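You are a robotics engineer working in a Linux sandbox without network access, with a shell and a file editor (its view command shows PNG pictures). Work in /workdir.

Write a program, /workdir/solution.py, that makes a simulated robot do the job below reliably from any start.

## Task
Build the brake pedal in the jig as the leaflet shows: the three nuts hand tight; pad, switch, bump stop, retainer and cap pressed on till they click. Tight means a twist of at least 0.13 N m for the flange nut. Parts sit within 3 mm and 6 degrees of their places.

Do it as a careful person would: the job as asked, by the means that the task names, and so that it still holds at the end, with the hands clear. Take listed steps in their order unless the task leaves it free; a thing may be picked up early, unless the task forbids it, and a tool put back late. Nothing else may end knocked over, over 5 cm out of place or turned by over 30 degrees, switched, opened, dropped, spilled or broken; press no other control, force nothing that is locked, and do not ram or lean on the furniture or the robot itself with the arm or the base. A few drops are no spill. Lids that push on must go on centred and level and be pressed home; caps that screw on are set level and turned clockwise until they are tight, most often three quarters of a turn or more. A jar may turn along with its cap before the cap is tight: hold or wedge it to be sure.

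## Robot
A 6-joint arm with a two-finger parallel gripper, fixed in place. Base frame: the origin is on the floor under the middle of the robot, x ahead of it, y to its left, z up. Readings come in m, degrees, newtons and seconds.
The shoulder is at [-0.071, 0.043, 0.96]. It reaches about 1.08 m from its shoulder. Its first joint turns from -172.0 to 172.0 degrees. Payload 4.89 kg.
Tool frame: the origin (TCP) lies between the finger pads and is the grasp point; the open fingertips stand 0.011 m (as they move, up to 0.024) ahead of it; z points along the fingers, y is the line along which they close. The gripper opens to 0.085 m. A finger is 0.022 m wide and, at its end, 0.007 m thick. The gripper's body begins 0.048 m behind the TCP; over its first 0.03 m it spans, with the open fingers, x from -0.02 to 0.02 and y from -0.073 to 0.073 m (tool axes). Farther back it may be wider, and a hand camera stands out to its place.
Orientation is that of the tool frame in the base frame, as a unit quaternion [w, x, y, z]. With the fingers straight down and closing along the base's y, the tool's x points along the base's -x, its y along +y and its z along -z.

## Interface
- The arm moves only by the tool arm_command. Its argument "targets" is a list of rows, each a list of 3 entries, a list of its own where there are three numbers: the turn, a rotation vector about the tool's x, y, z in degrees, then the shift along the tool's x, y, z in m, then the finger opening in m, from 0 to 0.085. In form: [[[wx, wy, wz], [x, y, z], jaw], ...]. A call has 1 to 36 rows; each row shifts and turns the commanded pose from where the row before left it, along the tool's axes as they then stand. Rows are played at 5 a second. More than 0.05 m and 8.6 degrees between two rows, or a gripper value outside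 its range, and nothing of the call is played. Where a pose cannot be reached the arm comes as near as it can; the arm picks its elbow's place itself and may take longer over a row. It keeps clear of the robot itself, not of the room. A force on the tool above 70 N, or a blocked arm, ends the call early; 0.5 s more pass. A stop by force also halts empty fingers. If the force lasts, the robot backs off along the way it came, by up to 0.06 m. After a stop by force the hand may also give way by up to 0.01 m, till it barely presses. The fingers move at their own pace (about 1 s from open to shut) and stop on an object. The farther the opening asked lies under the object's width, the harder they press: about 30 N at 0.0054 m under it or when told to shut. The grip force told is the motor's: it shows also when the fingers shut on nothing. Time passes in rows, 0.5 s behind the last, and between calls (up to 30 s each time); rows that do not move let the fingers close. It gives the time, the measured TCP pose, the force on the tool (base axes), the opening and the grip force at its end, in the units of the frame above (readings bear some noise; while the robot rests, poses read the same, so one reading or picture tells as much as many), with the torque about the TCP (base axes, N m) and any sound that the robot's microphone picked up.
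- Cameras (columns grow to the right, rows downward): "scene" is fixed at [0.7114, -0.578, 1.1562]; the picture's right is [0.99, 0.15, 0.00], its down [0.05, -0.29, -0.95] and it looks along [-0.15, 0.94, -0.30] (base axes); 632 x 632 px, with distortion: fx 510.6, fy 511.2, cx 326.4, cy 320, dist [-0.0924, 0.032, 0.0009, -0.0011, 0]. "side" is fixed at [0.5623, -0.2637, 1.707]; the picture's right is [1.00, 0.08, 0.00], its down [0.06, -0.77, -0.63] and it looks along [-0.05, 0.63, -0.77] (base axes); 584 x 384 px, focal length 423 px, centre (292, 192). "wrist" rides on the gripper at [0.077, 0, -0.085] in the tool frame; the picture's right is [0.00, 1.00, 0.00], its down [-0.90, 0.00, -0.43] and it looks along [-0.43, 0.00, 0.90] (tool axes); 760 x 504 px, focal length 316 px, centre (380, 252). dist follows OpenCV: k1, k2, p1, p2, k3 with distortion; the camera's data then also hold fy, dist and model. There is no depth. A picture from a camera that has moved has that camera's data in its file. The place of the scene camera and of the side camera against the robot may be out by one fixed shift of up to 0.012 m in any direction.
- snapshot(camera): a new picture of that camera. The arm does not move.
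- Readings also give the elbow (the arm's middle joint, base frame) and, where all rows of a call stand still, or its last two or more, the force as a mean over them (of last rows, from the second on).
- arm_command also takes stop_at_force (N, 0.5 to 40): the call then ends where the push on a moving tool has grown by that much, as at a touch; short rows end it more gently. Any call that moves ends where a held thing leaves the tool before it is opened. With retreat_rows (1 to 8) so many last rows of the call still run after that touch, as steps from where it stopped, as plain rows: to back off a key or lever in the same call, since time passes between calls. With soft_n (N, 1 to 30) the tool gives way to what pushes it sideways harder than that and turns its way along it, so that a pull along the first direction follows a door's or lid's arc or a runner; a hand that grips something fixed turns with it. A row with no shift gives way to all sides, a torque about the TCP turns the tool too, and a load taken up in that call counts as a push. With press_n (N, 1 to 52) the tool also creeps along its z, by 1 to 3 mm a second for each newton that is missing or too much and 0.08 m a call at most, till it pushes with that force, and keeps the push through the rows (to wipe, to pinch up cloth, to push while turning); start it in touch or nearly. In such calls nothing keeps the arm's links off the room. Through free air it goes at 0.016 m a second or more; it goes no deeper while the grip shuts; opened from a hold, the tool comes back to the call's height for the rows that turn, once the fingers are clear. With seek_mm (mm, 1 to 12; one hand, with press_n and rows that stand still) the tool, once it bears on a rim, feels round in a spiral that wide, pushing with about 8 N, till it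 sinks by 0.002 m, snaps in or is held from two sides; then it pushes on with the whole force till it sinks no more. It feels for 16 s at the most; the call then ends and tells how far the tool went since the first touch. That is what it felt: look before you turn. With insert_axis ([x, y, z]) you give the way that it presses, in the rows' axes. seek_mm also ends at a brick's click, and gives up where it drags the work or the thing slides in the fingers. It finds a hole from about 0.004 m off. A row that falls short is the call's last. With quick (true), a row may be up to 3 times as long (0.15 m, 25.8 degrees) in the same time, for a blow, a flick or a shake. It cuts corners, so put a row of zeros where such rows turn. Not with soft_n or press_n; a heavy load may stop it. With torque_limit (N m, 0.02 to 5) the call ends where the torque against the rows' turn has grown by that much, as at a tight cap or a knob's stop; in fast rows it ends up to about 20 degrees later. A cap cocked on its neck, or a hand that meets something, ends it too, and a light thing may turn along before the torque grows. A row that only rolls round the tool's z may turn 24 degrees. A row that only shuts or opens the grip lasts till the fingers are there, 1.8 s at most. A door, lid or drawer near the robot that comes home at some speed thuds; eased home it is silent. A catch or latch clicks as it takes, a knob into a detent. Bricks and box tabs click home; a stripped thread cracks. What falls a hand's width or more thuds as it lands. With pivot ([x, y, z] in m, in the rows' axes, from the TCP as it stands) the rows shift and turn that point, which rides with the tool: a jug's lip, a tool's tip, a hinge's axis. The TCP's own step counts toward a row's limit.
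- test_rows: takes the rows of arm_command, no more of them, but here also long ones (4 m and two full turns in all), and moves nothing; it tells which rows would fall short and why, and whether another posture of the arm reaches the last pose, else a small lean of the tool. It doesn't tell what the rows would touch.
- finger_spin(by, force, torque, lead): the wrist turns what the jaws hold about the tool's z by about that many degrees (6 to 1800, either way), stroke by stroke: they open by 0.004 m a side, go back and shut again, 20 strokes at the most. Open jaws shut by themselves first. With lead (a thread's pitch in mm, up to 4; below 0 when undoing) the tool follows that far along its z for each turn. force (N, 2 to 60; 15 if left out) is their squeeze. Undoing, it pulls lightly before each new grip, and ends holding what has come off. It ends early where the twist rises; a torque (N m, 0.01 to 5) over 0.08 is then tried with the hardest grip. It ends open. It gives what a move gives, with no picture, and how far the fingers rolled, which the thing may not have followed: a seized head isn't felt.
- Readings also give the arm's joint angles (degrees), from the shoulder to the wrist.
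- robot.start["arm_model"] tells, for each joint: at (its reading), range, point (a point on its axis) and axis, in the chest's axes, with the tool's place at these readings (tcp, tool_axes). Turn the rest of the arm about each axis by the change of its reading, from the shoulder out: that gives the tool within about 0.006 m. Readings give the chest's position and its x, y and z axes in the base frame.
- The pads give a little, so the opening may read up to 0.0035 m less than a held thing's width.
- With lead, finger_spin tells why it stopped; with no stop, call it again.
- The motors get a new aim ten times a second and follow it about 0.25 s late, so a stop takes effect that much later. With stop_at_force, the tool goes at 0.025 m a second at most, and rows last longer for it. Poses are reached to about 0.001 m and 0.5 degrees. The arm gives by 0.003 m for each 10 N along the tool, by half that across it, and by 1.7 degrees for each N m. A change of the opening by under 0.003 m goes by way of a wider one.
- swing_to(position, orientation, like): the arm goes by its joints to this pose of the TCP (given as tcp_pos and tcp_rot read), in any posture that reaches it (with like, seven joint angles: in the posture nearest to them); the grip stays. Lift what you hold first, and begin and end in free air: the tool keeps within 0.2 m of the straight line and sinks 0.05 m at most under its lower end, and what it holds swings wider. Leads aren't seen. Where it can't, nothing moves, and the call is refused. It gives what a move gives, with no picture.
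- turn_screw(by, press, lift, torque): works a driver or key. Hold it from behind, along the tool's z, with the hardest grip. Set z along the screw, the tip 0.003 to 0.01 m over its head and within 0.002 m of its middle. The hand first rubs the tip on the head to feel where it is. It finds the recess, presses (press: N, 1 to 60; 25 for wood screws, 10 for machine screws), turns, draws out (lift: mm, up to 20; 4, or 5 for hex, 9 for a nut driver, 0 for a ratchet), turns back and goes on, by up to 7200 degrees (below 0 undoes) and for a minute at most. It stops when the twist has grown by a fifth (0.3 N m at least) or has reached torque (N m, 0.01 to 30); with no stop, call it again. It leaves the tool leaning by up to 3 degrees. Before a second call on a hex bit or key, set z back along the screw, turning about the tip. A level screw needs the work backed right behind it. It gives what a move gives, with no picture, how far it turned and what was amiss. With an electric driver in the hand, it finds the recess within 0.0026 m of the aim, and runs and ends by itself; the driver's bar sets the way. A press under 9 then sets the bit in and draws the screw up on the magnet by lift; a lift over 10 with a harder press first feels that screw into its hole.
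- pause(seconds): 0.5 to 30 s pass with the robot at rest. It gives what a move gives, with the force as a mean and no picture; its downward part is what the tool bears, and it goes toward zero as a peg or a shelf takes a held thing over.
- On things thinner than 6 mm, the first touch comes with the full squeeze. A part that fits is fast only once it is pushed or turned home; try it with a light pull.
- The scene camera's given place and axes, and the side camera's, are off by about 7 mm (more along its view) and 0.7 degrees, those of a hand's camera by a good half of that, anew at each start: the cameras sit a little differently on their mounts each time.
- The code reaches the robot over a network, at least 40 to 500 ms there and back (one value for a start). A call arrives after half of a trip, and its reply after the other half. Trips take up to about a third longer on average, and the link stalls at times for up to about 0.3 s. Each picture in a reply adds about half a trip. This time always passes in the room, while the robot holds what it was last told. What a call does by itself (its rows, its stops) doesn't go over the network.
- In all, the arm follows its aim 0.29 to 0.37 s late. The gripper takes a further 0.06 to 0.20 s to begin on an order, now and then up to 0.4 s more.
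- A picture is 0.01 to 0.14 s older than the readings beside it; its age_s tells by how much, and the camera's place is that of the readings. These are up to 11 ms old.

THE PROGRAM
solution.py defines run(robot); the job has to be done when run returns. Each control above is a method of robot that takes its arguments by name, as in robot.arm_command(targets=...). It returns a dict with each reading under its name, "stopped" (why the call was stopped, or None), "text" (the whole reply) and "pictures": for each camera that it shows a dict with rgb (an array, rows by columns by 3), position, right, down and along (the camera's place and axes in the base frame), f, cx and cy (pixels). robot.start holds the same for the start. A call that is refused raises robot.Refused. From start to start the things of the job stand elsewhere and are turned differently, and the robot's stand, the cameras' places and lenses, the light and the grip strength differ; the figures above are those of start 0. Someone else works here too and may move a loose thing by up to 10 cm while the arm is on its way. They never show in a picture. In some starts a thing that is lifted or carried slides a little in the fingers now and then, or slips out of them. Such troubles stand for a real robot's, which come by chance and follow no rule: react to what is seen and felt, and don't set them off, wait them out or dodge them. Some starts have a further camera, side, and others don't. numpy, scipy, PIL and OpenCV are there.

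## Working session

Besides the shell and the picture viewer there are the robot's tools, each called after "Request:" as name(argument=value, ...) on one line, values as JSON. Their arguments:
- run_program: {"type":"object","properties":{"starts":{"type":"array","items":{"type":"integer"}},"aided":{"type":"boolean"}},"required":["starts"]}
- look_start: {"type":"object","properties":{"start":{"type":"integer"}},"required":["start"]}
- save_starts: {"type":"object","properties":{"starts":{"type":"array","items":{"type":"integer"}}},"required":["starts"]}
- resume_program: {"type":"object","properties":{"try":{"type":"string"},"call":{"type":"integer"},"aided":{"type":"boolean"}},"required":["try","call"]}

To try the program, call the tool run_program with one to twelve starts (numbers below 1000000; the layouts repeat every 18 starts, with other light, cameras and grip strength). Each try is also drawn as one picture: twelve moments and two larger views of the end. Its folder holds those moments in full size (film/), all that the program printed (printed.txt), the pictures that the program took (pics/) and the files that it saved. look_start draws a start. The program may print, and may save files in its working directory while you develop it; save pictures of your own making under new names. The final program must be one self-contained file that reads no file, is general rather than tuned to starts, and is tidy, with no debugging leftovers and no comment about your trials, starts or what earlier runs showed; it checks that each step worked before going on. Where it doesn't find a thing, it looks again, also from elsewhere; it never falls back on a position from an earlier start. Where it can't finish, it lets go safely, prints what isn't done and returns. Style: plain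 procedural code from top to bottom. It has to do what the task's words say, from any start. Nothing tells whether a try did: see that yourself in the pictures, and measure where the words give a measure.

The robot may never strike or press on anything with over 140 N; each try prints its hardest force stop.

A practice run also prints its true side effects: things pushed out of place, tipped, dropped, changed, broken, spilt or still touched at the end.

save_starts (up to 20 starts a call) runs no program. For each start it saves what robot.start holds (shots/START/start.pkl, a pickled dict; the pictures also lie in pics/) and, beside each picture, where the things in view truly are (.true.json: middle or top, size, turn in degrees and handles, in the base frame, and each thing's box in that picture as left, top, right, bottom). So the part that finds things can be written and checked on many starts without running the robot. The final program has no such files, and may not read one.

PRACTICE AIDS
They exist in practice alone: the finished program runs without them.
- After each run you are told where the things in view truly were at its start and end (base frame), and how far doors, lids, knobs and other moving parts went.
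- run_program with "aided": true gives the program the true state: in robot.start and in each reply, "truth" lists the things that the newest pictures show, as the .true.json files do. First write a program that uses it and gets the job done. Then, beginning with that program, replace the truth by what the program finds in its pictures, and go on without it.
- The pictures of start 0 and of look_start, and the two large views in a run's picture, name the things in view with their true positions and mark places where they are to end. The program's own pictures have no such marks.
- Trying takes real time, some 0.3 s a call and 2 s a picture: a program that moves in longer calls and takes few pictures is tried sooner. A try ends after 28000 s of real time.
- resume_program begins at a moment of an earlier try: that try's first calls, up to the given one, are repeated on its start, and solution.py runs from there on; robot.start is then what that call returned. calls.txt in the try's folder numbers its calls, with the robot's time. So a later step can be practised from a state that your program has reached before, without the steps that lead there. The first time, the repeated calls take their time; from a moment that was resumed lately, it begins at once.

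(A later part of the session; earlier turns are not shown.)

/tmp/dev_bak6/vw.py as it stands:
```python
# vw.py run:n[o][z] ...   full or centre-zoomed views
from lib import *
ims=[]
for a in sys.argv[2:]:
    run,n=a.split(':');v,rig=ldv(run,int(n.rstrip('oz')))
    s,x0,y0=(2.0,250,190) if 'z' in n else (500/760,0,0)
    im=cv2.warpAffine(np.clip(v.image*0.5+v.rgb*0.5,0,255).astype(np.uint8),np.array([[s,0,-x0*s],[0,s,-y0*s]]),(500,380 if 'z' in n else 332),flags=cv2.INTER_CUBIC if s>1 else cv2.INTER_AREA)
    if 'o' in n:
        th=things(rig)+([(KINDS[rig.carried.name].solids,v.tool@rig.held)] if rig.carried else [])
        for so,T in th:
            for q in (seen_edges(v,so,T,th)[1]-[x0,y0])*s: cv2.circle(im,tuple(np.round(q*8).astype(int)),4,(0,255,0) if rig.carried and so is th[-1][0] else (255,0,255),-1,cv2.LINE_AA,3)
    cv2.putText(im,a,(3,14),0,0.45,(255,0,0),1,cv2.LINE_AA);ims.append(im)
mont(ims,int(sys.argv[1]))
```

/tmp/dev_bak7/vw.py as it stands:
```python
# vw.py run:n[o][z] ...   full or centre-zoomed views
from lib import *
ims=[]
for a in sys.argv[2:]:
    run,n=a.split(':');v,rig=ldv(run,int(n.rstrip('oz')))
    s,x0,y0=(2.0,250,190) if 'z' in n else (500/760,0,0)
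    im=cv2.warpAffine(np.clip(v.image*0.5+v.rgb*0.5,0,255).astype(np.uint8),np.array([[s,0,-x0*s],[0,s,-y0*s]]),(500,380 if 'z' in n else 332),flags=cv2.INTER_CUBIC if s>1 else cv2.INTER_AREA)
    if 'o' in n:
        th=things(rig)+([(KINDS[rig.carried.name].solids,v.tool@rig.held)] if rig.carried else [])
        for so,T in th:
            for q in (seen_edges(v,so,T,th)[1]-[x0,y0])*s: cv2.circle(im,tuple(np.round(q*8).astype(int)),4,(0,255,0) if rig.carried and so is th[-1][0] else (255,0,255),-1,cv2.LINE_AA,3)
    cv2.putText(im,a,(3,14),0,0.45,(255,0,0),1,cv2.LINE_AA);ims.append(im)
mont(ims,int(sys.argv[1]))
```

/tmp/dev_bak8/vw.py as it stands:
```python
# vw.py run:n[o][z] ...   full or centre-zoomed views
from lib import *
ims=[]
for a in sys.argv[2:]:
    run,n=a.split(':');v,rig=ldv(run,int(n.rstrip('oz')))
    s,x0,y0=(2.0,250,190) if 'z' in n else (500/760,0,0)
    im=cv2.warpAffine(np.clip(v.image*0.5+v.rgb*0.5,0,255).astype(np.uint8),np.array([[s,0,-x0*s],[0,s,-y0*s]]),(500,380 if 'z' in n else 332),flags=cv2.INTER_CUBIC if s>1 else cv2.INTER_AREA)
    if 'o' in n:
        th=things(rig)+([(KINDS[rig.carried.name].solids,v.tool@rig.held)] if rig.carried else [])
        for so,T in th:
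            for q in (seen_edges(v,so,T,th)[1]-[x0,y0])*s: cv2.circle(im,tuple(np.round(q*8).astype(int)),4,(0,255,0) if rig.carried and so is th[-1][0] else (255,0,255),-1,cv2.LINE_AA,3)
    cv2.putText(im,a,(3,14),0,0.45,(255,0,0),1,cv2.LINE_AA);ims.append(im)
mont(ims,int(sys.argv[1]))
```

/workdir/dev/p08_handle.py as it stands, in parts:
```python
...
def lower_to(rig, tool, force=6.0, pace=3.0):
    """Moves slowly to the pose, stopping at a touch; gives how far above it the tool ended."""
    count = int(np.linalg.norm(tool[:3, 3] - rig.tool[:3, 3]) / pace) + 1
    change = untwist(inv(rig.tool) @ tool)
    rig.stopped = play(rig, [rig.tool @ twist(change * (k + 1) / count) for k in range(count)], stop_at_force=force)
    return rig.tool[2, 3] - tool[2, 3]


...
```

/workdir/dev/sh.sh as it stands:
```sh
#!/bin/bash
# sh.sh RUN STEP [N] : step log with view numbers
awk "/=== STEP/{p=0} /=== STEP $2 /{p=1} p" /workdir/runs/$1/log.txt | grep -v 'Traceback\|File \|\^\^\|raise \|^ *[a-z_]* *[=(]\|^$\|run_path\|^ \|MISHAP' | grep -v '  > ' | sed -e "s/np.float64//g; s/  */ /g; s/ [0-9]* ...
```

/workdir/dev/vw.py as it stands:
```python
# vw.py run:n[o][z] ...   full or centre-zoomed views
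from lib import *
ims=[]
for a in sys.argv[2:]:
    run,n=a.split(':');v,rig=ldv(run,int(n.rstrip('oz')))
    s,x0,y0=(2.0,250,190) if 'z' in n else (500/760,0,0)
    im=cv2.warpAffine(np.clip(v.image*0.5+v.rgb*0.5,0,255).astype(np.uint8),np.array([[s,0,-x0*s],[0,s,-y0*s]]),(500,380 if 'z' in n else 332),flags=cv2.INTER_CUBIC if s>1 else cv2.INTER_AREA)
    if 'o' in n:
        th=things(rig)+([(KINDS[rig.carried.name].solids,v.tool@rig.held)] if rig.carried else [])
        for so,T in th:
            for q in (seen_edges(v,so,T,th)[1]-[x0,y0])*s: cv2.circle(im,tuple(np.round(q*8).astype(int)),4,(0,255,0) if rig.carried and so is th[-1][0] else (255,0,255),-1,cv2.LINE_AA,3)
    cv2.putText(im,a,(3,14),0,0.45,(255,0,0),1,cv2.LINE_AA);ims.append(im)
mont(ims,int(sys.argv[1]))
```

```bash
cd /workdir/dev; awk '/\[74 /,/\[81 /' ../runs/040_start46/log.txt | grep '  > ' | sed -e "s/  */ /g; s/ [0-9]*s\]/]/" | cut -c1-210; tail -12 ../runs/040_start46/log.txt | cut -c1-120 | head -4; python vw.py 3 040_start46:30 040_start46:31 040_start46:32; for r in ../runs/03[17]_* ../runs/034_* ../runs/040_*; do n=$(grep -c SLIPPED $r/log.txt); d=$(grep -c DROPPED $r/log.txt); [ $n -gt $d ] && echo "$(basename $r): $(awk '/DROPPED/{d=1;next} /SLIPPED/{if(!d) printf "%s%s %s; ", $1,"]",$4; d=0}' $r/log.txt)"; done
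```

```text
[74] > arm_command 1 {} p [275. 671.6 800.5] F [-0.2, -0.3, 0.6] T [0.18, 0.14, 0.1] w 6.7 g 40.6 {'mean force': [0.27, 0.2, -0.12]}
[75] > arm_command 2 {} p [274.9 671. 820.4] F [0.0, 0.7, -4.8] T [-0.04, 0.18, 0.01] w 6.7 g 40.6 
[76] > arm_command 7 {} p [275.3 672.2 929.4] F [0.2, -1.0, -4.8] T [-0.05, 0.15, 0.01] w 6.7 g 40.6 
[77] > arm_command 31 {} p [416. 544.9 870.7] F [-0.2, 0.1, -1.6] T [-0.04, 0.0, -0.02] w 0.0 g 29.5 stopped in row 31: the held thing left the tool; the commanded pose is now the measured on {'heard': 'thud'}
[78] > arm_command 1 {} p [415.9 544.8 870.9] F [-0.8, -0.3, -0.4] T [0.02, -0.01, -0.01] w 12.8 g 0.1 {'mean force': [0.23, 0.2, 0.3]}
[79] > arm_command 6 {} p [415.8 544.7 890.7] F [0.6, 0.0, 0.5] T [0.01, -0.02, 0.02] w 12.8 g 0.1 
[80] > arm_command 1 {} p [415.7 544.7 892.4] F [0.5, 0.1, 0.3] T [-0.01, 0.0, 0.0] w 12.8 g 0.0 
[81] > arm_command 8 {} p [374.4 507.9 979.5] F [0.3, 0.7, -0.7] T [-0.01, 0.0, 0.0] w 85.2 g 0.1 
    ~~~~~~~^^^^^^^^^^^^^^
  File "solution.py", line 1979, in do_step
    if try_step(rig, job):
       ~~~~~~~~^^^^^^^^^^
031_start12: [250] [109.74; 
031_start14: [532] [; 
031_start6: [126] [; 
031_start8: [123] [351.08; 
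037_start40: [101] lower; 
037_start43: [179] arm; [510] washer; 
034_start20: [55] housing; [378] sleeve; 
034_start26: [104] washer; [169] washer; [227] washer; [704] rod; 
034_start28: [575] washer; 
040_start46: [54] housing; [77] housing; 
040_start47: [55] housing; [178] bump; [229] bump; 
040_start50: [663] retainer; 
040_start54: [238] arm; [464] arm; [492] arm; 
```

View /workdir/m.png

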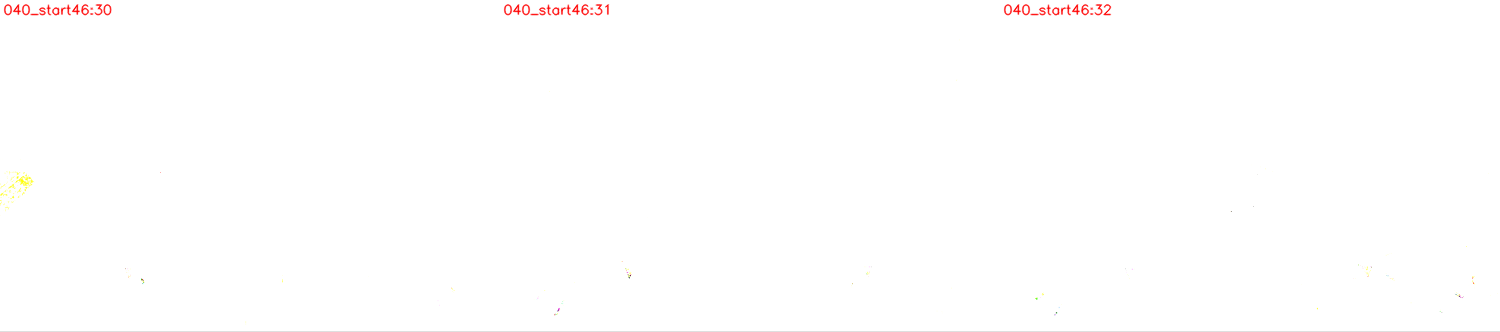

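```bash
cd /workdir/dev; cat vw.py; sed -i 's/v\.image\b/(v.image\/64)/g' vw.py;  python vw.py 3 040_start46:30 040_start46:31 040_start46:32; grep -n 'examined\|aslant\|  view' ../runs/040_start46/log.txt | tail -42 | awk '{print $3,$4}' | tr '\n' ' '
```

```text
# vw.py run:n[o][z] ...   full or centre-zoomed views
from lib import *
ims=[]
for a in sys.argv[2:]:
    run,n=a.split(':');v,rig=ldv(run,int(n.rstrip('oz')))
    s,x0,y0=(2.0,250,190) if 'z' in n else (500/760,0,0)
    im=cv2.warpAffine(np.clip(v.image*0.5+v.rgb*0.5,0,255).astype(np.uint8),np.array([[s,0,-x0*s],[0,s,-y0*s]]),(500,380 if 'z' in n else 332),flags=cv2.INTER_CUBIC if s>1 else cv2.INTER_AREA)
    if 'o' in n:
        th=things(rig)+([(KINDS[rig.carried.name].solids,v.tool@rig.held)] if rig.carried else [])
        for so,T in th:
            for q in (seen_edges(v,so,T,th)[1]-[x0,y0])*s: cv2.circle(im,tuple(np.round(q*8).astype(int)),4,(0,255,0) if rig.carried and so is th[-1][0] else (255,0,255),-1,cv2.LINE_AA,3)
    cv2.putText(im,a,(3,14),0,0.45,(255,0,0),1,cv2.LINE_AA);ims.append(im)
mont(ims,int(sys.argv[1]))
view 24 view 25 view 26 view 27 view 28 examined housing aslant [-114.84 view 29 view 30 view 31 view 32 examined housing aslant [ view 33 view 34 view 35 view 36 view 37 view 38 view 39 view 40 view 41 view 42 view 43 view 44 view 45 view 46 view 47 view 48 view 49 view 50 view 51 view 52 view 53 view 54 view 55 view 56 view 57 view 58 view 59 view 60 view 61 
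```

View /workdir/m.png

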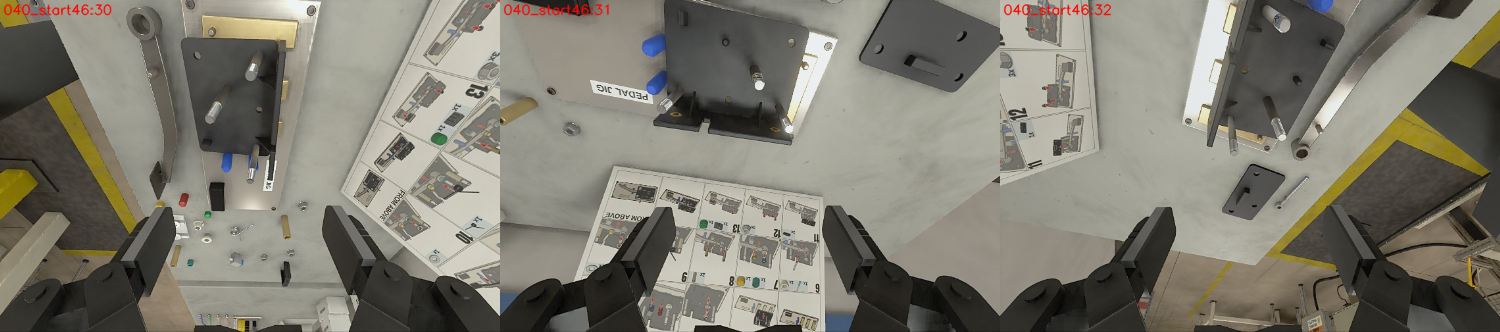

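```bash
cd /workdir/dev; ./sh.sh 040_start44 13 16; echo; ./sh.sh 040_start47 3 44; echo; ./sh.sh 040_start49 10 18; echo; ./sh.sh 040_start50 14 14
```

```text
[789] === STEP 13 washer
[789] part at [ 420.16 -152.57 -10. -0. -0. -179.93] 0.0
[789] grip True {width: 25.8, cost: 0.0, op: 37.8, margin: 8} 90.0 0.0
[794] held 26.0 37.4  <v 221>
[796] placing [ 0.19 -0.6 56.99 0. 0. -172.51]
[797] DROPPED washer [ 124.85 -5.78 111.2 0.03 0.71 -174.39]
[798] SLIPPED washer [ 124.98 -5.89 132.51 -133.15 120.71 0.37]
[801] CHECKPOINT slip801 call 801 clock 2142.3
[819] examined washer [221.43 62.5 2.87 -69.11 69.39 69.11] 90.0 0.19  <v 222 223 224 225 226 227 228 229 230>
[819] aslant [228.85 58.04 -10.04 -16.12 25.09 35.47] 29.33 0.14
[825] examined washer [ 60.97 220.75 -22. -0. 0. 45.05] 0.0 0.0  <v 231 232 233>
[825] aslant [ 59.91 220.29 -8.99 -119.53 2.63 102.99] 96.06 0.13
[831] examined washer [ 53.05 220.91 -22. -0. 0. 45.05] 0.0 0.0  <v 234 235 236>
[831] aslant [ 56.97 219.19 -9.14 122.26 -13.91 -127.98] 87.72 0.12
[865] examined washer [212.78 47.25 2.87 68.57 69.73 -68.57] 90.0 0.2  <v 237 238 239 240 241 242 243 244 245 246 247 248 249 250 251 252 253>
[865] aslant [221.22 45.07 5.27 -61.88 86.96 81.04] 94.3 0.29

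[168] === STEP 3 bump stop
[168] part at [457.26 -68.84 -22. -0. -0. 45.13] 0.0
[168] grip True {width: 15.9, cost: 0.0, op: 27.9, margin: (7.96)} -170.0 0.0
[175] held 16.0 33.5  <v 45>
[177] placing [ 37.12 -23.22 6.01 -0. -0. 82.53]
[178] SLIPPED bump stop [457.07 -67.49 139.62 -82.91 159.67 -0.33]
[181] CHECKPOINT slip181 call 181 clock 452.6
[193] examined bump stop [ 454.43 -73.09 -14.09 105.76 35.8 -105.76] 90.0 0.65  <v 46 47 48 49 50 51>
[193] aslant [454.42 -73.1 -13.84 105.47 23.91 -97.73] 90.32 0.66
[193] part at [ 454.43 -73.09 -14.09 105.76 35.8 -105.76] 90.0
[193] grip False {width: (15.79), cost: -0.60, op: (27.79), margin: 8} -0.0 38.0
[200] held 15.5 33.9  <v 52>
[202] aside [460. -50. -22. 0. 0. 172.27]
[222] examined bump stop [460.01 -49.32 -22. -0. -0. 45.13] 0.0 0.71  <v 53 54 55 56 57 58>
[222] part at [460.01 -49.32 -22. -0. -0. 45.13] 0.0
[222] grip True {width: 15.9, cost: 0.0, op: 27.9, margin: (7.96)} -170.0 0.0
[227] held 15.5 33.4  <v 59>
[229] SLIPPED bump stop [ 460.35 -48.46 142.22 83.23 -159.5 -0.33]
[232] CHECKPOINT slip232 call 232 clock 582.5
[244] examined bump stop [ 382.37 -117.98 -14.09 -23.15 87.82 23.14] 90.0 0.62  <v 60 61 62 63 64 65>
[244] aslant [ 382.36 -117.96 -13.98 -23.4 88.86 22.97] 91.07 0.63
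[244] part at [ 382.37 -117.98 -14.09 -23.15 87.82 23.14] 90.0
[244] NO GRIP
[256] examined bump stop [ 382.4 -117.87 -14.09 -22.85 87.88 22.85] 90.0 0.63  <v 66 67 68 69 70 71>
[256] aslant [ 382.39 -117.85 -14.09 -37.31 82.83 7.55] 90.76 0.65
[256] part at [ 382.4 -117.87 -14.09 -22.85 87.88 22.85] 90.0
[256] NO GRIP
[268] examined bump stop [ 382.3 -117.86 -14.09 -23.06 87.84 23.06] 90.0 0.58  <v 72 73 74 75 76 77>
[268] aslant [ 382.26 -117.89 -13.97 -8.24 93.29 37.84] 91.37 0.59
[268] part at [ 382.3 -117.86 -14.09 -23.06 87.84 23.06] 90.0
[268] NO GRIP
[280] examined bump stop [ 382.38 -117.91 -14.09 -22.94 87.86 22.94] 90.0 0.62  <v 78 79 80 81 82 83>
[280] aslant [ 382.4 -118. -13.63 -8.09 92.63 37.94] 90.71 0.63
[280] part at [ 382.38 -117.91 -14.09 -22.94 87.86 22.94] 90.0
[280] NO GRIP
[292] examined bump stop [ 382.35 -117.78 -14.09 -22.76 87.89 22.76] 90.0 0.63  <v 84 85 86 87 88 89>
[292] aslant [ 382.35 -117.78 -13.93 -23.1 89.05 22.62] 91.2 0.63
[292] part at [ 382.35 -117.78 -14.09 -22.76 87.89 22.76] 90.0
[292] NO GRIP
[304] examined bump stop [ 382.33 -117.8 -14.09 -22.7 87.91 22.7 ] 90.0 0.63  <v 90 91 92 93 94 95>
[304] aslant [ 382.33 -117.86 -13.83 -24.77 88.32 20.95] 91.04 0.64
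[304] part at [ 382.33 -117.8 -14.09 -22.7 87.91 22.7 ] 90.0
[304] NO GRIP
[316] examined bump stop [ 382.36 -117.8 -14.09 -22.86 87.88 22.85] 90.0 0.59  <v 96 97 98 99 100 101>

[477] === STEP 10 spacer
[477] part at [ 286.73 -173. -22. -0. 0. 44.94] 0.0
[477] grip True {width: 16.8, cost: 0.0, op: 28.8, margin: (7.94)} -170.0 0.0
[482] held 16.8 19.8  <v 88>
[484] placing [-39.73 38.53 5.99 0. 0. 82.49]
[485] DROPPED spacer [ 49.36 11.34 106.4 -0.14 0.24 74.68]
[486] SLIPPED spacer [ 49.53 11.41 168.32 121.09 -132.9 0.14]
[489] CHECKPOINT slip489 call 489 clock 1012.5
[501] examined spacer [ 108.06 15.67 14.35 -112.19 27.01 112.19] 90.0 0.25  <v 89 90 91 92 93 94>
[501] aslant [ 99. 17.96 33.24 -129.42 15.42 84.52] 110.1 0.64
[501] part at [ 99. 17.96 33.24 -129.42 15.42 84.52] 110.1
[501] NO GRIP
[513] examined spacer [ 102.19 22.22 14.35 -114.86 22.97 114.86] 90.0 0.34  <v 95 96 97 98 99 100>
[513] aslant [ 98.82 17.9 32.68 -128.81 11.46 82.85] 110.12 0.61
[513] part at [ 98.82 17.9 32.68 -128.81 11.46 82.85] 110.12
[513] NO GRIP
[525] examined spacer [ 108.08 16.08 14.35 -112.43 26.65 112.43] 90.0 0.25  <v 101 102 103 104 105 106>
[525] aslant [ 99.03 17.93 33.05 -131.49 44.6 95.8 ] 109.99 0.67

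[914] === STEP 14 cover
[914] part at [-199.29 -35.14 -22. 0. -0. 15.7 ] 0.0
[914] grip True {width: 12, cost: 0.0, op: 24, margin: 8} -0.0 0.0
[923] held 11.8 22.8  <v 170>
[925] placing [ 0.12 -0.14 61.03 0. -0. -0.02]
[926] DROPPED cover [-46.72 -3.17 108.68 0.19 0.28 4.17]
[927] SLIPPED cover [ -25.1 37.58 139.81 -179.65 -6.53 0.54]
[930] CHECKPOINT slip930 call 930 clock 1842.1
[942] examined cover [-163.55 -8.68 -22. -0. 0. 21.38] 0.0 0.4  <v 171 172 173 174 175 176>
[942] aslant [-163.52 -8.96 -16.84 -0.82 -4.12 20.93] 4.18 0.68
[942] part at [-163.52 -8.96 -16.84 -0.82 -4.12 20.93] 4.18
ValueError: cannot convert float NaN to integer
```

```bash
cd /workdir/dev; ./sh.sh 040_start45 5 30; echo; ./sh.sh 040_start54 5 40; echo; ./sh.sh 040_start51 12 40
```

```text
[277] === STEP 5 arm
[277] part at [ -27.88 -117.9 -22. -0. 0. 1.32] 0.0
[277] grip True {width: 24, cost: 0.0, op: 36, margin: 3} -179.5 0.0
[285] held 24.2 21.0  <v 62>
[287] placing [-0.17 -0.49 12. 0. -0. -0.11]
[288] DROPPED arm [ 0.17 2.07 112.38 -0.1 -0.26 0.01]
[289] SLIPPED arm [115.81 2.69 141.21 -0.8 179.95 -0.17]
[292] CHECKPOINT slip292 call 292 clock 603.5
[298] examined arm [-12.91 1.65 4.87 89.59 -6.79 5.26] 89.81 0.25  <v 63 64 65>
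[298] aslant [ -2.5 -10.34 27.25 18.02 2.09 3.69] 18.13 0.17
[310] examined arm [284.73 18.99 23.61 -1.03 162.1 -62.37] 137.46 0.2  <v 66 67 68 69 70 71>
[310] aslant [ 16.13 -24.31 4.02 84.74 2.92 18.25] 84.33 0.2
[344] examined arm [724.46 223.49 -6.44 -67.67 70.57 -68.22] 90.05 0.14  <v 72 73 74 75 76 77 78 79 80 81 82 83 84 85 86 87 88>
[344] aslant [ 778.93 -44.99 31.07 -106.23 -90.75 53.99] 128.46 0.17
[350] examined arm [ -4.13 -29.4 -4.81 -20.38 1.62 13.39] 20.4 0.2  <v 89 90 91>
[350] aslant [ -3.94 -35.35 45.66 -50.45 11.96 18.41] 51.61 0.53
[356] examined arm [-705.51 43.13 11.61 -137.75 -1.66 8.44] 137.46 0.11  <v 92 93 94>
[356] aslant [-689.58 46.64 5.13 -106.03 -0.77 -6.02] 105.96 0.14
[356] part at [ -3.94 -35.35 45.66 -50.45 11.96 18.41] 51.61
[356] grip False {width: 8.2, cost: -3.0, op: 20.2, margin: 0.5} -23.22 0.0
[360] not held False 20.0 0.4  <v 95>
[362] MISSED
[374] examined arm [ 240.35 -13.06 4.87 0.02 -119.93 -119.25] 89.81 0.21  <v 96 97 98 99 100 101>
[374] aslant [ -3.66 -35.3 46.05 -50.43 11.91 18.36] 51.58 0.56
[374] part at [ -3.66 -35.3 46.05 -50.43 11.91 18.36] 51.58
[374] grip False {width: 8.2, cost: -3.0, op: 20.2, margin: 0.5} 156.85 0.0
[377] not held False 19.9 0.3  <v 102>
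[379] MISSED
[391] examined arm [ -0.03 -31.02 -4.81 -20.39 1.55 13.77] 20.4 0.2  <v 103 104 105 106 107 108>
[391] aslant [ -3.82 -35.32 45.76 -50.28 11.93 18.36] 51.44 0.55

[202] === STEP 5 arm
[202] part at [ -53.04 -165.32 -22. -0. 0. 5.75] 0.0
[202] grip True {width: 24, cost: 0.0, op: 36, margin: (4.12)} -179.5 0.0
[209] held 24.3 34.7  <v 44>
[211] DROPPED arm [ -53.32 -166.98 106.08 0.03 0.19 5.97]
[212] SLIPPED arm [ 62.34 -154.42 133.52 -10.15 179.61 0.07]
[215] CHECKPOINT slip215 call 215 clock 445.5
[227] examined arm [ -53.67 -68.27 11.61 -133.55 33.03 -5.16] 137.46 0.33  <v 45 46 47 48 49 50>
[227] aslant [ -47.61 -75.68 24.17 -121.96 31.67 -1.32] 126.0 0.54
[227] part at [ -47.61 -75.68 24.17 -121.96 31.67 -1.32] 126.0
[227] grip False {width: (19.00), cost: (0.60), op: (31.00), margin: 8} -13.37 0.0
[237] held 7.8 34.8  <v 51>
[238] SLIPPED arm [ 58.79 -110.51 33.22 178.15 -24.34 -0.26]
[241] CHECKPOINT slip241 call 241 clock 530.0
[253] examined arm [ -58.28 -105.74 -16.81 -19.72 5.27 -7.23] 20.4 0.57  <v 52 53 54 55 56 57>
[253] aslant [ -58.68 -105.52 -17.66 -19.95 5.12 -7.31] 20.58 0.58
[253] part at [ -58.28 -105.74 -16.81 -19.72 5.27 -7.23] 20.4
[253] grip True {width: 24, cost: 4.0, op: 36, margin: (4.15)} -178.02 4.35
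[259] held 24.7 35.1  <v 58>
[261] placing [-0.56 -0.46 11.99 -0. 0. -0.05]
[264] held moved [-0.15 -0.54 0.04 -1.67 -1.3 -1.17] (0.68, (3.05))  <v 59>
[264] goal moved [ 0.36 0.08 0.06 -0.01 -0. -0.16]
[271] gate 79 [ 0.48 0.57 74.96 -0.19] False
[279] gate 21 [-0.07 -0.85 16.18 0.07] False
[284] gate 11 [-0.31 0.35 8.62 -0.28] False
[287] fed [-0.14 0.84 6.54 0.25] [1.5 0.2 3.1]
[287] FEED FAILED
[289] placing [-0.56 -0.46 11.99 -0. 0. -0.05]
[292] held moved [-0.42 -0.04 0.08 -0.03 1.05 0.38] (0.71, (1.03))  <v 60>
[292] goal moved [ 0.08 0.07 0.06 -0.01 -0. -0.01]
[300] gate 79 [-0.18 0.13 73.07 -0.14] False
[309] gate 21 [ 0.02 0.29 16.54 0.02] False
[316] gate 11 [ 0.34 -0.3 9.67 -0.11] False
[325] fed [ 0.03 0.14 6.21 -0.01] [-1.4 0.6 3.6]
[325] FEED FAILED
[327] placing [-0.56 -0.46 11.99 -0. 0. -0.05]
[330] held moved [-0.23 0.43 0.18 1.26 1.83 -0.17] (0.70, (-2.54))  <v 61>
[330] goal moved [ 0.01 -0.02 0.06 -0. -0. 0.02]
[338] gate 79 [-0.66 0.17 73.24 0.08] False
[342] gate 21 [ 0.31 0.72 17.2 -0.37] False

[830] === STEP 12 spring
[830] part at [498.52 189.77 -23.2 0. 0. -17.47] 0.0
[830] grip False {width: 23, cost: 9.0, op: 35, margin: 8} -112.0 30.0
[835] held 22.9 39.2  <v 195>
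[837] aside [480. -70. -23.2 -0. -0. -60. ]
[838] DROPPED spring [480.72 -70.12 78.61 0.13 -0.2 -60.04]
[839] SLIPPED spring [476.23 -70.74 107.61 -10.42 149.73 2.77]
[842] CHECKPOINT slip842 call 842 clock 1980.5
[854] examined spring [ 511.5 -136.56 -23.2 0. 0. -30.48] 0.0 0.53  <v 196 197 198 199 200 201>
[854] aslant [ 511.59 -136.73 -21.98 0.69 -1.16 -30.23] 1.34 0.58
[854] part at [ 511.5 -136.56 -23.2 0. 0. -30.48] 0.0
[854] grip True {width: 23, cost: 0.0, op: 35, margin: (4.79)} -112.0 0.0
[859] held 23.1 39.1  <v 202>
[861] placing [ 0.01 0.37 41.97 0. 0. 1.02]
[864] held moved [ 0.54 0.05 0.04 -0.06 -1.16 -0.19] (0.54, (0.32))  <v 203>
[864] goal moved [-0.1 -0.12 0.01 -0. -0. -0.03]
[868] gate 49 [ 0.06 -0.81 43.79 -0.24] False
[875] gate 15 [ 0.25 -0.63 13.89 0.11] True
[882] gate 15 [ 0.15 0.17 13.69 0.23] False
[885] fed [ 0.21 -0.08 13.19 -0.36] [-0.4 -1. 8.2]
[885] FEED FAILED
[887] placing [ 0.01 0.37 41.97 0. 0. 1.02]
[890] held moved [ 0.22 -0.02 -0.15 0.09 -0.46 0.43] (0.50, (0.16))  <v 204>
[890] goal moved [-0.17 0.02 -0.02 0. -0. -0.01]
[893] gate 49 [-0.14 -0.16 44.57 0.25] False
[901] gate 15 [-0.26 -0.55 14.07 -0.1 ] True
[903] gate 15 [ 0.44 0.25 10.57 -0.1 ] False
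[906] fed [-0.01 0.33 2.27 -0.11] [-1.5 -4.4 7.3]
[910] IN PLACE spring [ 0.61 1.42 0.68 -0.14 -0.16 1.78] (0.62, 171)  <v 205>
[910] CHECKPOINT done12 call 910 clock 2120.4
```

```bash
cd /workdir/dev; cat > e23.py <<'E'
import glob,re
for f in sorted(glob.glob('/workdir/runs/03[1479]_*/log.txt')+glob.glob('/workdir/runs/040_*/log.txt')):
    n=0;out=[];d=False;last=''
    for l in open(f):
        if re.search(r'\] held [\d.]+ ',l): n+=1;g=float(l.split()[-1])
        if 'DROPPED' in l: d=True
        m=re.search(r'arm_command (\d+) .* stopped in row (\d+): the held thing left',l)
        if m: last=f'{m[2]}/{m[1]}'
        m=re.search(r'SLIPPED (.*?) \[(.*?)\]',l)
        if m:
            if not d and g>8: out.append(f'#{n} {m[1]} {[round(float(x)) for x in m[2].split()[:3]]} {last}')
            d=False;last=''
    if out: print(f.split('/')[3],n,'; '.join(out))
E
python e23.py; python vw.py 3 040_start44:225o 040_start47:69o 040_start49:98o 040_start45:90 040_start54:61o 040_start51:205o
```

```text
034_start20 36 #1 housing [23, 67, 95] ; #14 sleeve [-37, 144, 130] 7/7
034_start26 26 #19 rod [-184, -131, 29] 22/22
037_start40 21 #3 lower bush [0, 0, 141] 22/22
037_start43 27 #6 arm [65, -112, 25] 
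039_start16 4 #1 rod [-167, -161, 127] 7/7
040_start46 2 #1 housing [-124, 58, 161] 11/33; #2 housing [24, 64, 109] 31/31
040_start47 8 #1 housing [-187, 101, 159] 7/7; #6 bump stop [457, -67, 140] 2/19; #8 bump stop [460, -48, 142] 
040_start50 25 #17 retainer [-102, -129, 64] 17/17
040_start54 11 #8 arm [59, -111, 33] ; #10 arm [114, 4, 93] ; #11 arm [114, 3, 47] 
```

View /workdir/m.png

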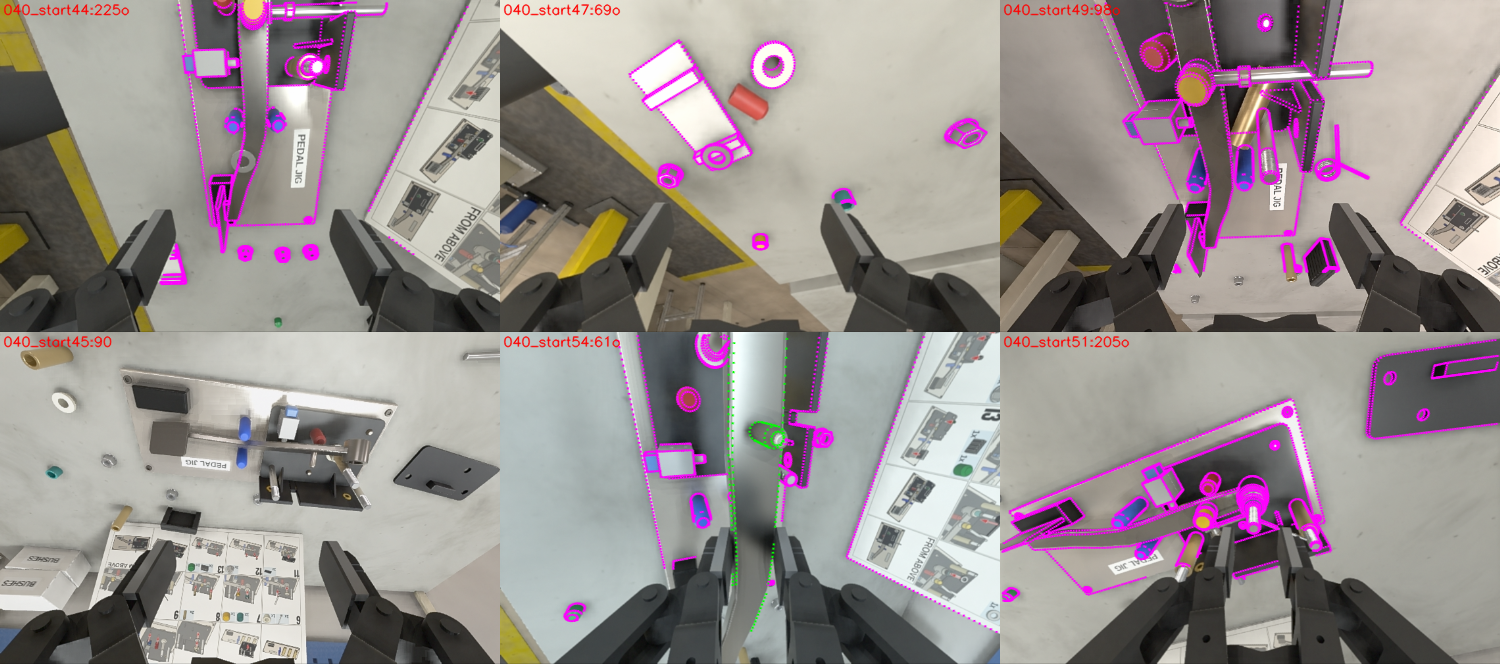

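```bash
cd /workdir/dev; awk '/^\[279 /,/^\[288 /' ../runs/040_start54/log.txt | sed -e "s/  */ /g; s/ [0-9]*s\]/]/; s/arm_command//; s/stop_at_force/saf/" | cut -c1-150; ./sh.sh 040_start54 5 400 | sed -n '41,75p' | grep -v 'gate\|moved'; grep -n 'SPRING\|ARM\b\|ARM_OUTLINE' -A2 p02_models.py | head -40; python vw.py 3 040_start54:58o 040_start54:59o 040_start54:63o  040_start51:202oz 040_start51:203oz 040_start51:204oz
```

```text
[279] >  8 {'saf': 5.0} p [572.6 500.6 818.9] F [0.1, 0.6, -5.1] T [0.02, -0.02, -0.08] w 24.7 g 34.9 
[279] gate 21 [-0.07 -0.85 16.18 0.07] False
[280] >  1 {} p [572.9 501.1 816. ] F [-0.2, 0.0, -4.9] T [-0.01, 0.04, 0.0] w 24.7 g 35.1 
[281] >  1 {} p [572.6 502.1 815.7] F [-0.1, -0.1, -5.3] T [0.01, 0.02, 0.02] w 24.7 g 35.3 
[282] >  1 {} p [572.4 501.1 817.1] F [0.6, 1.9, -5.6] T [0.02, -0.05, -0.1] w 24.7 g 35.2 
[283] >  1 {} p [572.8 501.4 815.9] F [-0.3, -0.7, -4.7] T [0.02, 0.01, -0.01] w 24.7 g 34.9 
[284] >  7 {'saf': 5.0} p [571.9 501.1 810.5] F [2.1, 0.8, -1.9] T [0.26, 0.18, -0.21] w 24.7 g 34.9 
[284] gate 11 [-0.31 0.35 8.62 -0.28] False
[285] >  2 {'saf': 5.0} p [572.3 501.1 809.1] F [2.4, 0.1, -4.7] T [0.06, 0.0, -0.19] w 24.7 g 34.6 stopped in row 2: the force on the tool changed by
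[286] >  11 {'saf': 5.0} p [572.8 501.9 808.7] F [0.2, 0.8, -3.5] T [-0.02, -0.09, -0.03] w 24.7 g 34.9 stopped in row 4: the force on the tool change
[287] >  5 {'press_n': 8, 'insert_axis': [-0.029524048361490238, -0.3077994442884704, 0.9509930770852418]} p [572.9 502.5 808.9] F [1.5, 0.2, 3.1] T [
[287] fed [-0.14 0.84 6.54 0.25] [1.5 0.2 3.1]
[287] FEED FAILED
[288] >  2 {} p [571.8 501.4 824.9] F [3.1, 1.2, -6.4] T [-0.07, -0.14, -0.31] w 24.7 g 34.7 
[347] fed [ 0.05 0.01 6.29 -0.73] [2.6 3.9 3.3]
[347] FEED FAILED
[349] aside [ -71. -132. -20.48 0. -0. 0. ]
[368] examined arm [ -71.71 -133.16 -16.81 -20.04 3.8 1.13] 20.4 0.59  <v 62 63 64 65 66 67>
[368] aslant [ -71.66 -133.2 -16.78 -20.29 3.43 0.97] 20.58 0.57
[368] part at [ -71.71 -133.16 -16.81 -20.04 3.8 1.13] 20.4
[368] grip True {width: 24, cost: 4.0, op: 36, margin: (4.15)} -178.02 4.35
[375] held 24.8 34.7  <v 68>
[377] placing [-0.56 -0.46 11.99 -0. 0. -0.05]
[396] fed [ 1.26 -0.3 6.08 -0. ] [0.1 1.9 3.2]
[396] FEED FAILED
[398] placing [-0.56 -0.46 11.99 -0. 0. -0.05]
[420] seek [ 9.61 11.67 26.61 -5.73]
[440] seek [ 7.51 9.08 30.32 -2.71]
[455] seek [ 8.77 10.52 28.78 -2.1 ]
[463] FEED FAILED
[464] SLIPPED arm [ 114.08 4.08 93.42 -0.96 -175.87 -30.09]
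28:ARM_OUTLINE = [(12, -10), (60, -11.7), (120, -10.3), (150, -11.4), (180, -18.7), (210, -29.1), (256, -38.7),
29-               (256, -24.4), (210, -10.7), (180, 1), (150, 9.4), (120, 11.6), (60, 11.8), (12, 10.3)]
30:ARM = [tube(9.35, 14.9, 0, 25.7), slab(ARM_OUTLINE, 8.8, 17, spacing=3), pin(4, 17, 36.8, 2.4, 2.6, pose(*ARM_PIN)),
31-       slab([(-44, 0), (-40, 0), (-40, 42), (-41.3, 46), (-42.7, 46), (-44, 42)], 216.3, 277.2,
32-            at=pose(yaw=90) @ UPRIGHT, spacing=2.5),
--
38:SPRING = (coil(10.7, 2.1, 1.2, 12.6, 90, 1485) + [wire((0, 10.7, 1.2), (59, 10.7, 1.2), 1.05)]
39-          + [wire(*apply(pose(yaw=45), [(10.7, 0, 12.6), (10.7, 61, 12.6)]), 1.05)])
40-
```

View /workdir/m.png

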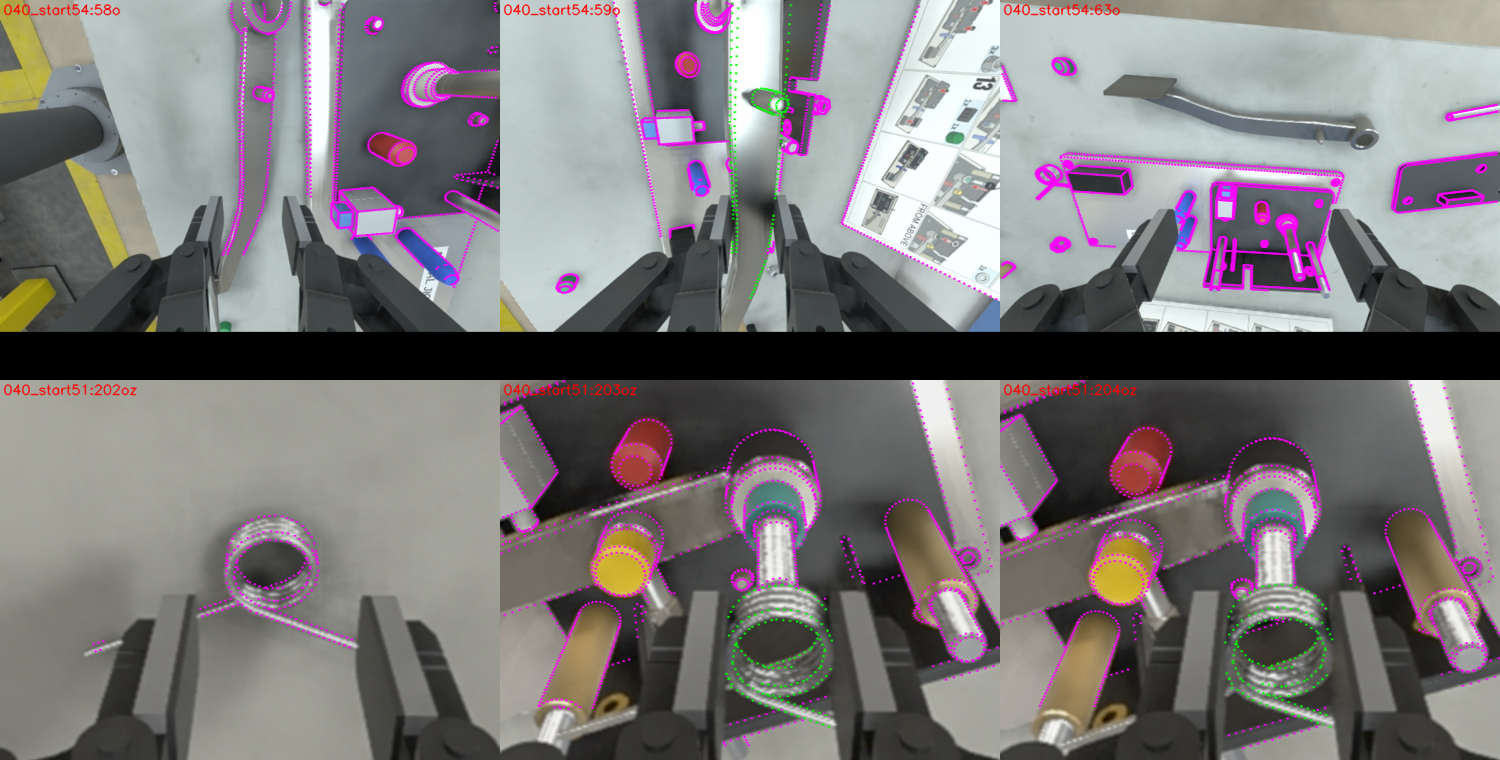

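```bash
cd /workdir/dev; cat > e24.py <<'E'
import glob,re,collections,numpy as np
H=collections.defaultdict(list)
for f in sorted(glob.glob('/workdir/runs/03[147]_*/log.txt')+glob.glob('/workdir/runs/040_*/log.txt')):
    for l in open(f):
        m=re.search(r'=== STEP (\d+) (.*)',l)
        if m: name=f'{int(m[1]):02d} {m[2]}'
        m=re.search(r'^\[(\d+).* fed \[(.*?)\]',l)
        if m: H[name].append((float(m[2].split()[2]),f.split('/')[3][1:].replace('_start','_')))
for n in sorted(H):
    s=np.array([h[0] for h in H[n]]);md=np.median(s)
    print(n,len(s),np.percentile(s,[10,50,90]).round(1),[(round(z,1),r) for z,r in H[n] if z>md+1.3][:9])
E
python e24.py; for k in 13 14 15 16; do ./sh.sh 040_start51 $k 400 | grep 'fed\|IN PL\|spun\|gate\|DROP'; done | cut -c1-120; python vw.py 3 040_start51:205o 040_start51:206z 040_start51:207z
```

```text
00 housing 36 [-0.2  0.2  0.8] []
03 bump stop 33 [-0.2  0.   0.2] []
04 switch 33 [0.2 0.4 0.6] []
05 arm 39 [-0.5  0.4  6.2] [(7.1, '40_49'), (3.7, '40_50'), (3.6, '40_50'), (2.9, '40_50'), (6.6, '40_50'), (6.5, '40_54'), (6.2, '40_54'), (6.3, '40_54'), (6.1, '40_54')]
07 rod 35 [-0.2  0.3 10.1] [(14.3, '34_21'), (5.1, '34_21'), (13.9, '40_51'), (13.5, '40_51'), (14.4, '40_51')]
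08 sleeve 30 [-0.2 -0.   0.1] []
09 retainer 30 [-0.1  0.2  0.4] []
10 spacer 32 [-0.1  0.1  2. ] [(17.8, '31_0'), (2.1, '31_14'), (24.0, '34_21'), (14.8, '37_42')]
11 spacer 29 [-0.2  0.   0.3] [(1.9, '40_44')]
12 spring 32 [-1.6 -1.2  2.5] [(14.0, '37_39'), (2.5, '40_48'), (12.9, '40_50'), (13.2, '40_51'), (2.3, '40_51')]
14 cover 25 [0.2 0.5 1.2] []
15 nut 25 [9.3 9.6 9.7] []
16 nut 25 [9.2 9.5 9.7] []
17 nut 24 [9.2 9.4 9.7] []
18 pad 24 [-0.3  0.3  2.3] [(2.9, '31_14'), (17.6, '31_8'), (3.9, '37_33')]
19 cap 23 [1.5 1.7 2. ] [(3.7, '37_37')]
[930] gate 34 [-0.5 -0.28 28.33 0.15] False
[938] gate 4.5 [-0.14 -0.31 1.73 0.29] False
[942] IN PLACE washer [-0.31 0.26 0.36 -0.2 -0.09 0. ] (0.66, 96)  <v 208>
[960] gate 30 [-0.17 0.2 26.3 -0.16] False
[964] gate 21 [ 0.07 0.01 16.84 -0.06] False
[967] fed [ 0.34 0.12 1.71 -0.06] [-0.9 -0.9 6.8]
[971] IN PLACE cover [ 0.06 -0.01 -0.28 3.75 1.25 -0.44] (0.60, 339)  <v 211>
[980] DROPPED nut [143.74 125.91 105.6 0.09 -0.07 46.23]
[1012] gate 15 [ 0.04 -0.15 10.63 -0.02] False
[1013] fed [-0.16 -0.45 9.73 -0.02] [ 0.2 0. -0.4]
[1014] spun [ 0.18 0.38 5.73 -149.34] None
[1015] spun [ -0.63 -0.4 4.13 -45.86] the twist at the wrist rose to the torque asked for
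[1036] gate 15 [ 0.08 -0.3 9.49 0.46] False
[1037] fed [0.2 0.2 9.49 0.46] [ 1.4 -1.5 -0.1]
[1038] spun [ 1.38 0.94 6.09 -159.11] None
[1039] spun [ 0.91 -0.23 5.5 -24.58] it turns too hard, or the strokes slip, at about 0.18 N m
```

```bash
cd /workdir/dev; grep -n 'SWITCH' -A2 p02_models.py; grep -n '^PIVOT\|^PEG\|^BLADE\|^ARM_PIN\|STUD' p02_models.py | head -5; for r in 040_start50 040_start49 040_start54; do echo $r; awk "/=== STEP/{p=0} /=== STEP 5 /{p=1} p" ../runs/$r/log.txt | grep -B1 ' fed \| grip \| held [0-9]' | grep -v 'part at\|^--' | sed -e "s/  */ /g; s/ [0-9]*s\]/]/; s/arm_command//; s/{.*} p/p/; s/np.float64//g; s/'slack.*}//" | grep -v 'mean force' | cut -c1-140 | head -14; done
```

```text
50:SWITCH = [box(-10, 10, -13, 13, 0, 29.6), box(-6.4, 6.4, -23, -13, 11, 24.3),
51-          pin(3.4, 13, 22.9, 2.8, 0.7, pose(z=18.8) @ ALONG_Y)]
52-
5:PIVOT, LEFT_STUD, RIGHT_STUD = (0, 0), (-40, 39), (88, 39)
6:PEG, BLADE, ARM_PIN = (37, -23.1), (83.1, -37), (50, 0)
23:              for at in (LEFT_STUD, RIGHT_STUD)]
41:COVER = [slab(rectangle(-54.9, 105, -18.9, 59, 8), 0, 5.6, [(*at, 5.5) for at in (PIVOT, LEFT_STUD, RIGHT_STUD)],
040_start50
[377] grip True {'width': 24, 'cost': 0.0,  -179.5 0.0
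[386] held 24.4 23.0
[414] fed [-0.26 -0.05 3.69 -0.01] [-0.9 -1.3 2.2]
[429] fed [-0.85 0.07 3.56 0.12] [-2.1 -2.1 4.1]
[456] fed [-0.84 -0.51 2.85 0.06] [-0.5 -0.7 1.8]
[477] grip True {'width': 24, 'cost': 4.0,  -178.02 4.35
[483] held 24.8 22.9
[499] fed [-0.11 -0.13 6.56 -0.06] [-0.4 -0.3 3.4]
[522] >  11 p [466.3 537.7 801.9] F [0.0, -1.4, -2.7] T [-0.01, 0.05, -0.03] w 24.8 g 22.2 stopped in row 10: the force on the tool changed 
[522] fed [ 0.09 0.7 -0.69 -0.1 ] [ 0. -1.4 -2.7]
040_start49
[287] grip True {'width': 24, 'cost': 0.0,  -179.5 0.0
[302] grip True {'width': 24, 'cost': 6.0,  1.98 4.35
[307] held 24.8 19.4
[328] fed [0.22 0.72 7.12 0.09] [-0.6 0.4 3.1]
[355] >  9 p [465.1 465.2 803.7] F [1.1, 1.2, -3.0] T [0.13, 0.04, -0.12] w 24.8 g 19.6 stopped in row 9: the force on the tool changed by a
[355] fed [-0.15 0.16 -0.3 -0.3 ] [ 1.1 1.2 -3. ]
040_start54
[202] grip True {'width': 24, 'cost': 0.0,  -179.5 0.0
[209] held 24.3 34.7
[227] grip False {'width': (19.000255045652313), 'cost': (0.600085015217438),  -13.37 0.0
[237] held 7.8 34.8
[253] grip True {'width': 24, 'cost': 4.0,  -178.02 4.35
[259] held 24.7 35.1
[287] fed [-0.14 0.84 6.54 0.25] [1.5 0.2 3.1]
[325] fed [ 0.03 0.14 6.21 -0.01] [-1.4 0.6 3.6]
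[347] fed [ 0.05 0.01 6.29 -0.73] [2.6 3.9 3.3]
[368] grip True {'width': 24, 'cost': 4.0,  -178.02 4.35
[375] held 24.8 34.7
[396] fed [ 1.26 -0.3 6.08 -0. ] [0.1 1.9 3.2]
[485] grip False {'width': (23.434673600630052), 'cost': (2.0782245335433522),  165.19 0.0
[491] held 9.8 34.7
```

```bash
cd /workdir/dev; for r in 040_start50 040_start49 040_start54 040_start48 040_start52; do echo $r; awk "/=== STEP/{p=0} /=== STEP 5 /{p=1} p" ../runs/$r/log.txt | grep -B1 ' fed \|held moved' | grep -v 'view\|^--' | sed -e "s/  */ /g; s/ [0-9]*s\]/]/; s/arm_command//; s/{[^}]*} p/p/; s/np.float64//g; s/{'mean.*//; s/stopped.*//; s/\(\.[0-9][0-9]\)[0-9][0-9]*/\1/g" | cut -c1-120 | head -15; done
```

```text
040_start50
[391] held moved [-0.75 0.06 -0.04 0.05 2.91 -0.58] (0.66, (-5.44))
[414] >  5 p [469.9 541.5 805.1] F [-0.9, -1.3, 2.2] T [0.03, 0.23, -0.02] w 24.4 g 23.0 
[414] fed [-0.26 -0.05 3.69 -0.01] [-0.9 -1.3 2.2]
[419] held moved [ 0.59 0.16 0.15 0.57 -1.54 -0.16] (0.67, (-2.19))
[429] >  5 p [469.5 541.3 804.9] F [-2.1, -2.1, 4.1] T [-0.07, 0.19, -0.02] w 24.4 g 22.7 
[429] fed [-0.85 0.07 3.56 0.12] [-2.1 -2.1 4.1]
[434] held moved [ 0.54 0.07 0.13 0.46 -1.56 0.06] (0.69, (1.05))
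[456] >  5 p [470.3 540.1 804.6] F [-0.5, -0.7, 1.8] T [-0.13, 0.02, 0.02] w 24.4 g 22.9 
[456] fed [-0.84 -0.51 2.85 0.06] [-0.5 -0.7 1.8]
[488] held moved [-0.1 0.09 0.24 -0.9 -1.04 -1.68] (0.59, (2.29))
[499] >  5 p [466.5 536.8 809. ] F [-0.4, -0.3, 3.4] T [-0.01, 0.05, -0.05] w 24.8 g 23.0 
[499] fed [-0.11 -0.13 6.56 -0.06] [-0.4 -0.3 3.4]
[504] held moved [-0.41 0.14 0.2 -0.32 2.85 0.02] (0.65, (-3.25))
[522] >  11 p [466.3 537.7 801.9] F [0.0, -1.4, -2.7] T [-0.01, 0.05, -0.03] w 24.8 g 22.2 
[522] fed [ 0.09 0.7 -0.69 -0.1 ] [ 0. -1.4 -2.7]
040_start49
[312] held moved [-0.24 0.2 -0.19 0.27 0.05 -1.45] (0.63, (-0.12))
[328] >  5 p [466.7 466.6 810.8] F [-0.6, 0.4, 3.1] T [0.02, 0.05, -0.07] w 24.8 g 19.7 
[328] fed [0.22 0.72 7.12 0.09] [-0.6 0.4 3.1]
[333] held moved [ 0.29 -0.49 0.5 -0.26 -2.38 -0.62] (0.72, (-4.47))
[355] >  9 p [465.1 465.2 803.7] F [1.1, 1.2, -3.0] T [0.13, 0.04, -0.12] w 24.8 g 19.6 
[355] fed [-0.15 0.16 -0.3 -0.3 ] [ 1.1 1.2 -3. ]
040_start54
[264] held moved [-0.15 -0.54 0.04 -1.67 -1.3 -1.17] (0.68, (3.05))
[287] >  5 p [572.9 502.5 808.9] F [1.5, 0.2, 3.1] T [0.02, -0.03, 0.0] w 24.7 g 34.8 
[287] fed [-0.14 0.84 6.54 0.25] [1.5 0.2 3.1]
[292] held moved [-0.42 -0.04 0.08 -0.03 1.05 0.38] (0.71, (1.03))
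[325] >  5 p [573.5 502.2 808.8] F [-1.4, 0.6, 3.6] T [0.0, 0.0, -0.34] w 24.5 g 35.4 
[325] fed [ 0.03 0.14 6.21 -0.01] [-1.4 0.6 3.6]
[330] held moved [-0.23 0.43 0.18 1.26 1.83 -0.17] (0.70, (-2.54))
[347] >  5 p [571.8 501.7 808.8] F [2.6, 3.9, 3.3] T [0.2, 0.13, -0.37] w 24.5 g 34.8 
[347] fed [ 0.05 0.01 6.29 -0.73] [2.6 3.9 3.3]
[380] held moved [-0.14 -0.48 0.11 -1.5 -1.43 -1.14] (0.68, (3.02))
[396] >  5 p [573.8 501.2 808.9] F [0.1, 1.9, 3.2] T [0.17, 0.12, -0.29] w 24.8 g 34.4 
[396] fed [ 1.26 -0.3 6.08 -0. ] [0.1 1.9 3.2]
[401] held moved [-0.23 -0.08 0.11 -0.27 0.66 0.43] (0.69, (1.82))
040_start48
[229] held moved [ 0.35 -0.03 0.02 0.21 0.36 -0.59] (0.73, (0.39))
[246] >  8 p [577.2 434.1 802.6] F [-0.2, 0.1, -3.6] T [-0.01, -0.04, -0.03] w 24.4 g 25.4 
[246] fed [-0.05 -0.25 0.29 0.31] [-0.2 0.1 -3.6]
040_start52
[190] held moved [-0.1 0.11 0.54 0.42 0.43 -0.93] (0.69, (0.40))
[202] >  9 p [506.8 574.6 802.2] F [-0.6, 0.2, -5.3] T [0.08, -0.01, 0.02] w 24.5 g 19.6 
[202] fed [ 0.3 -0.48 -0.57 -0.18] [-0.6 0.2 -5.3]
```

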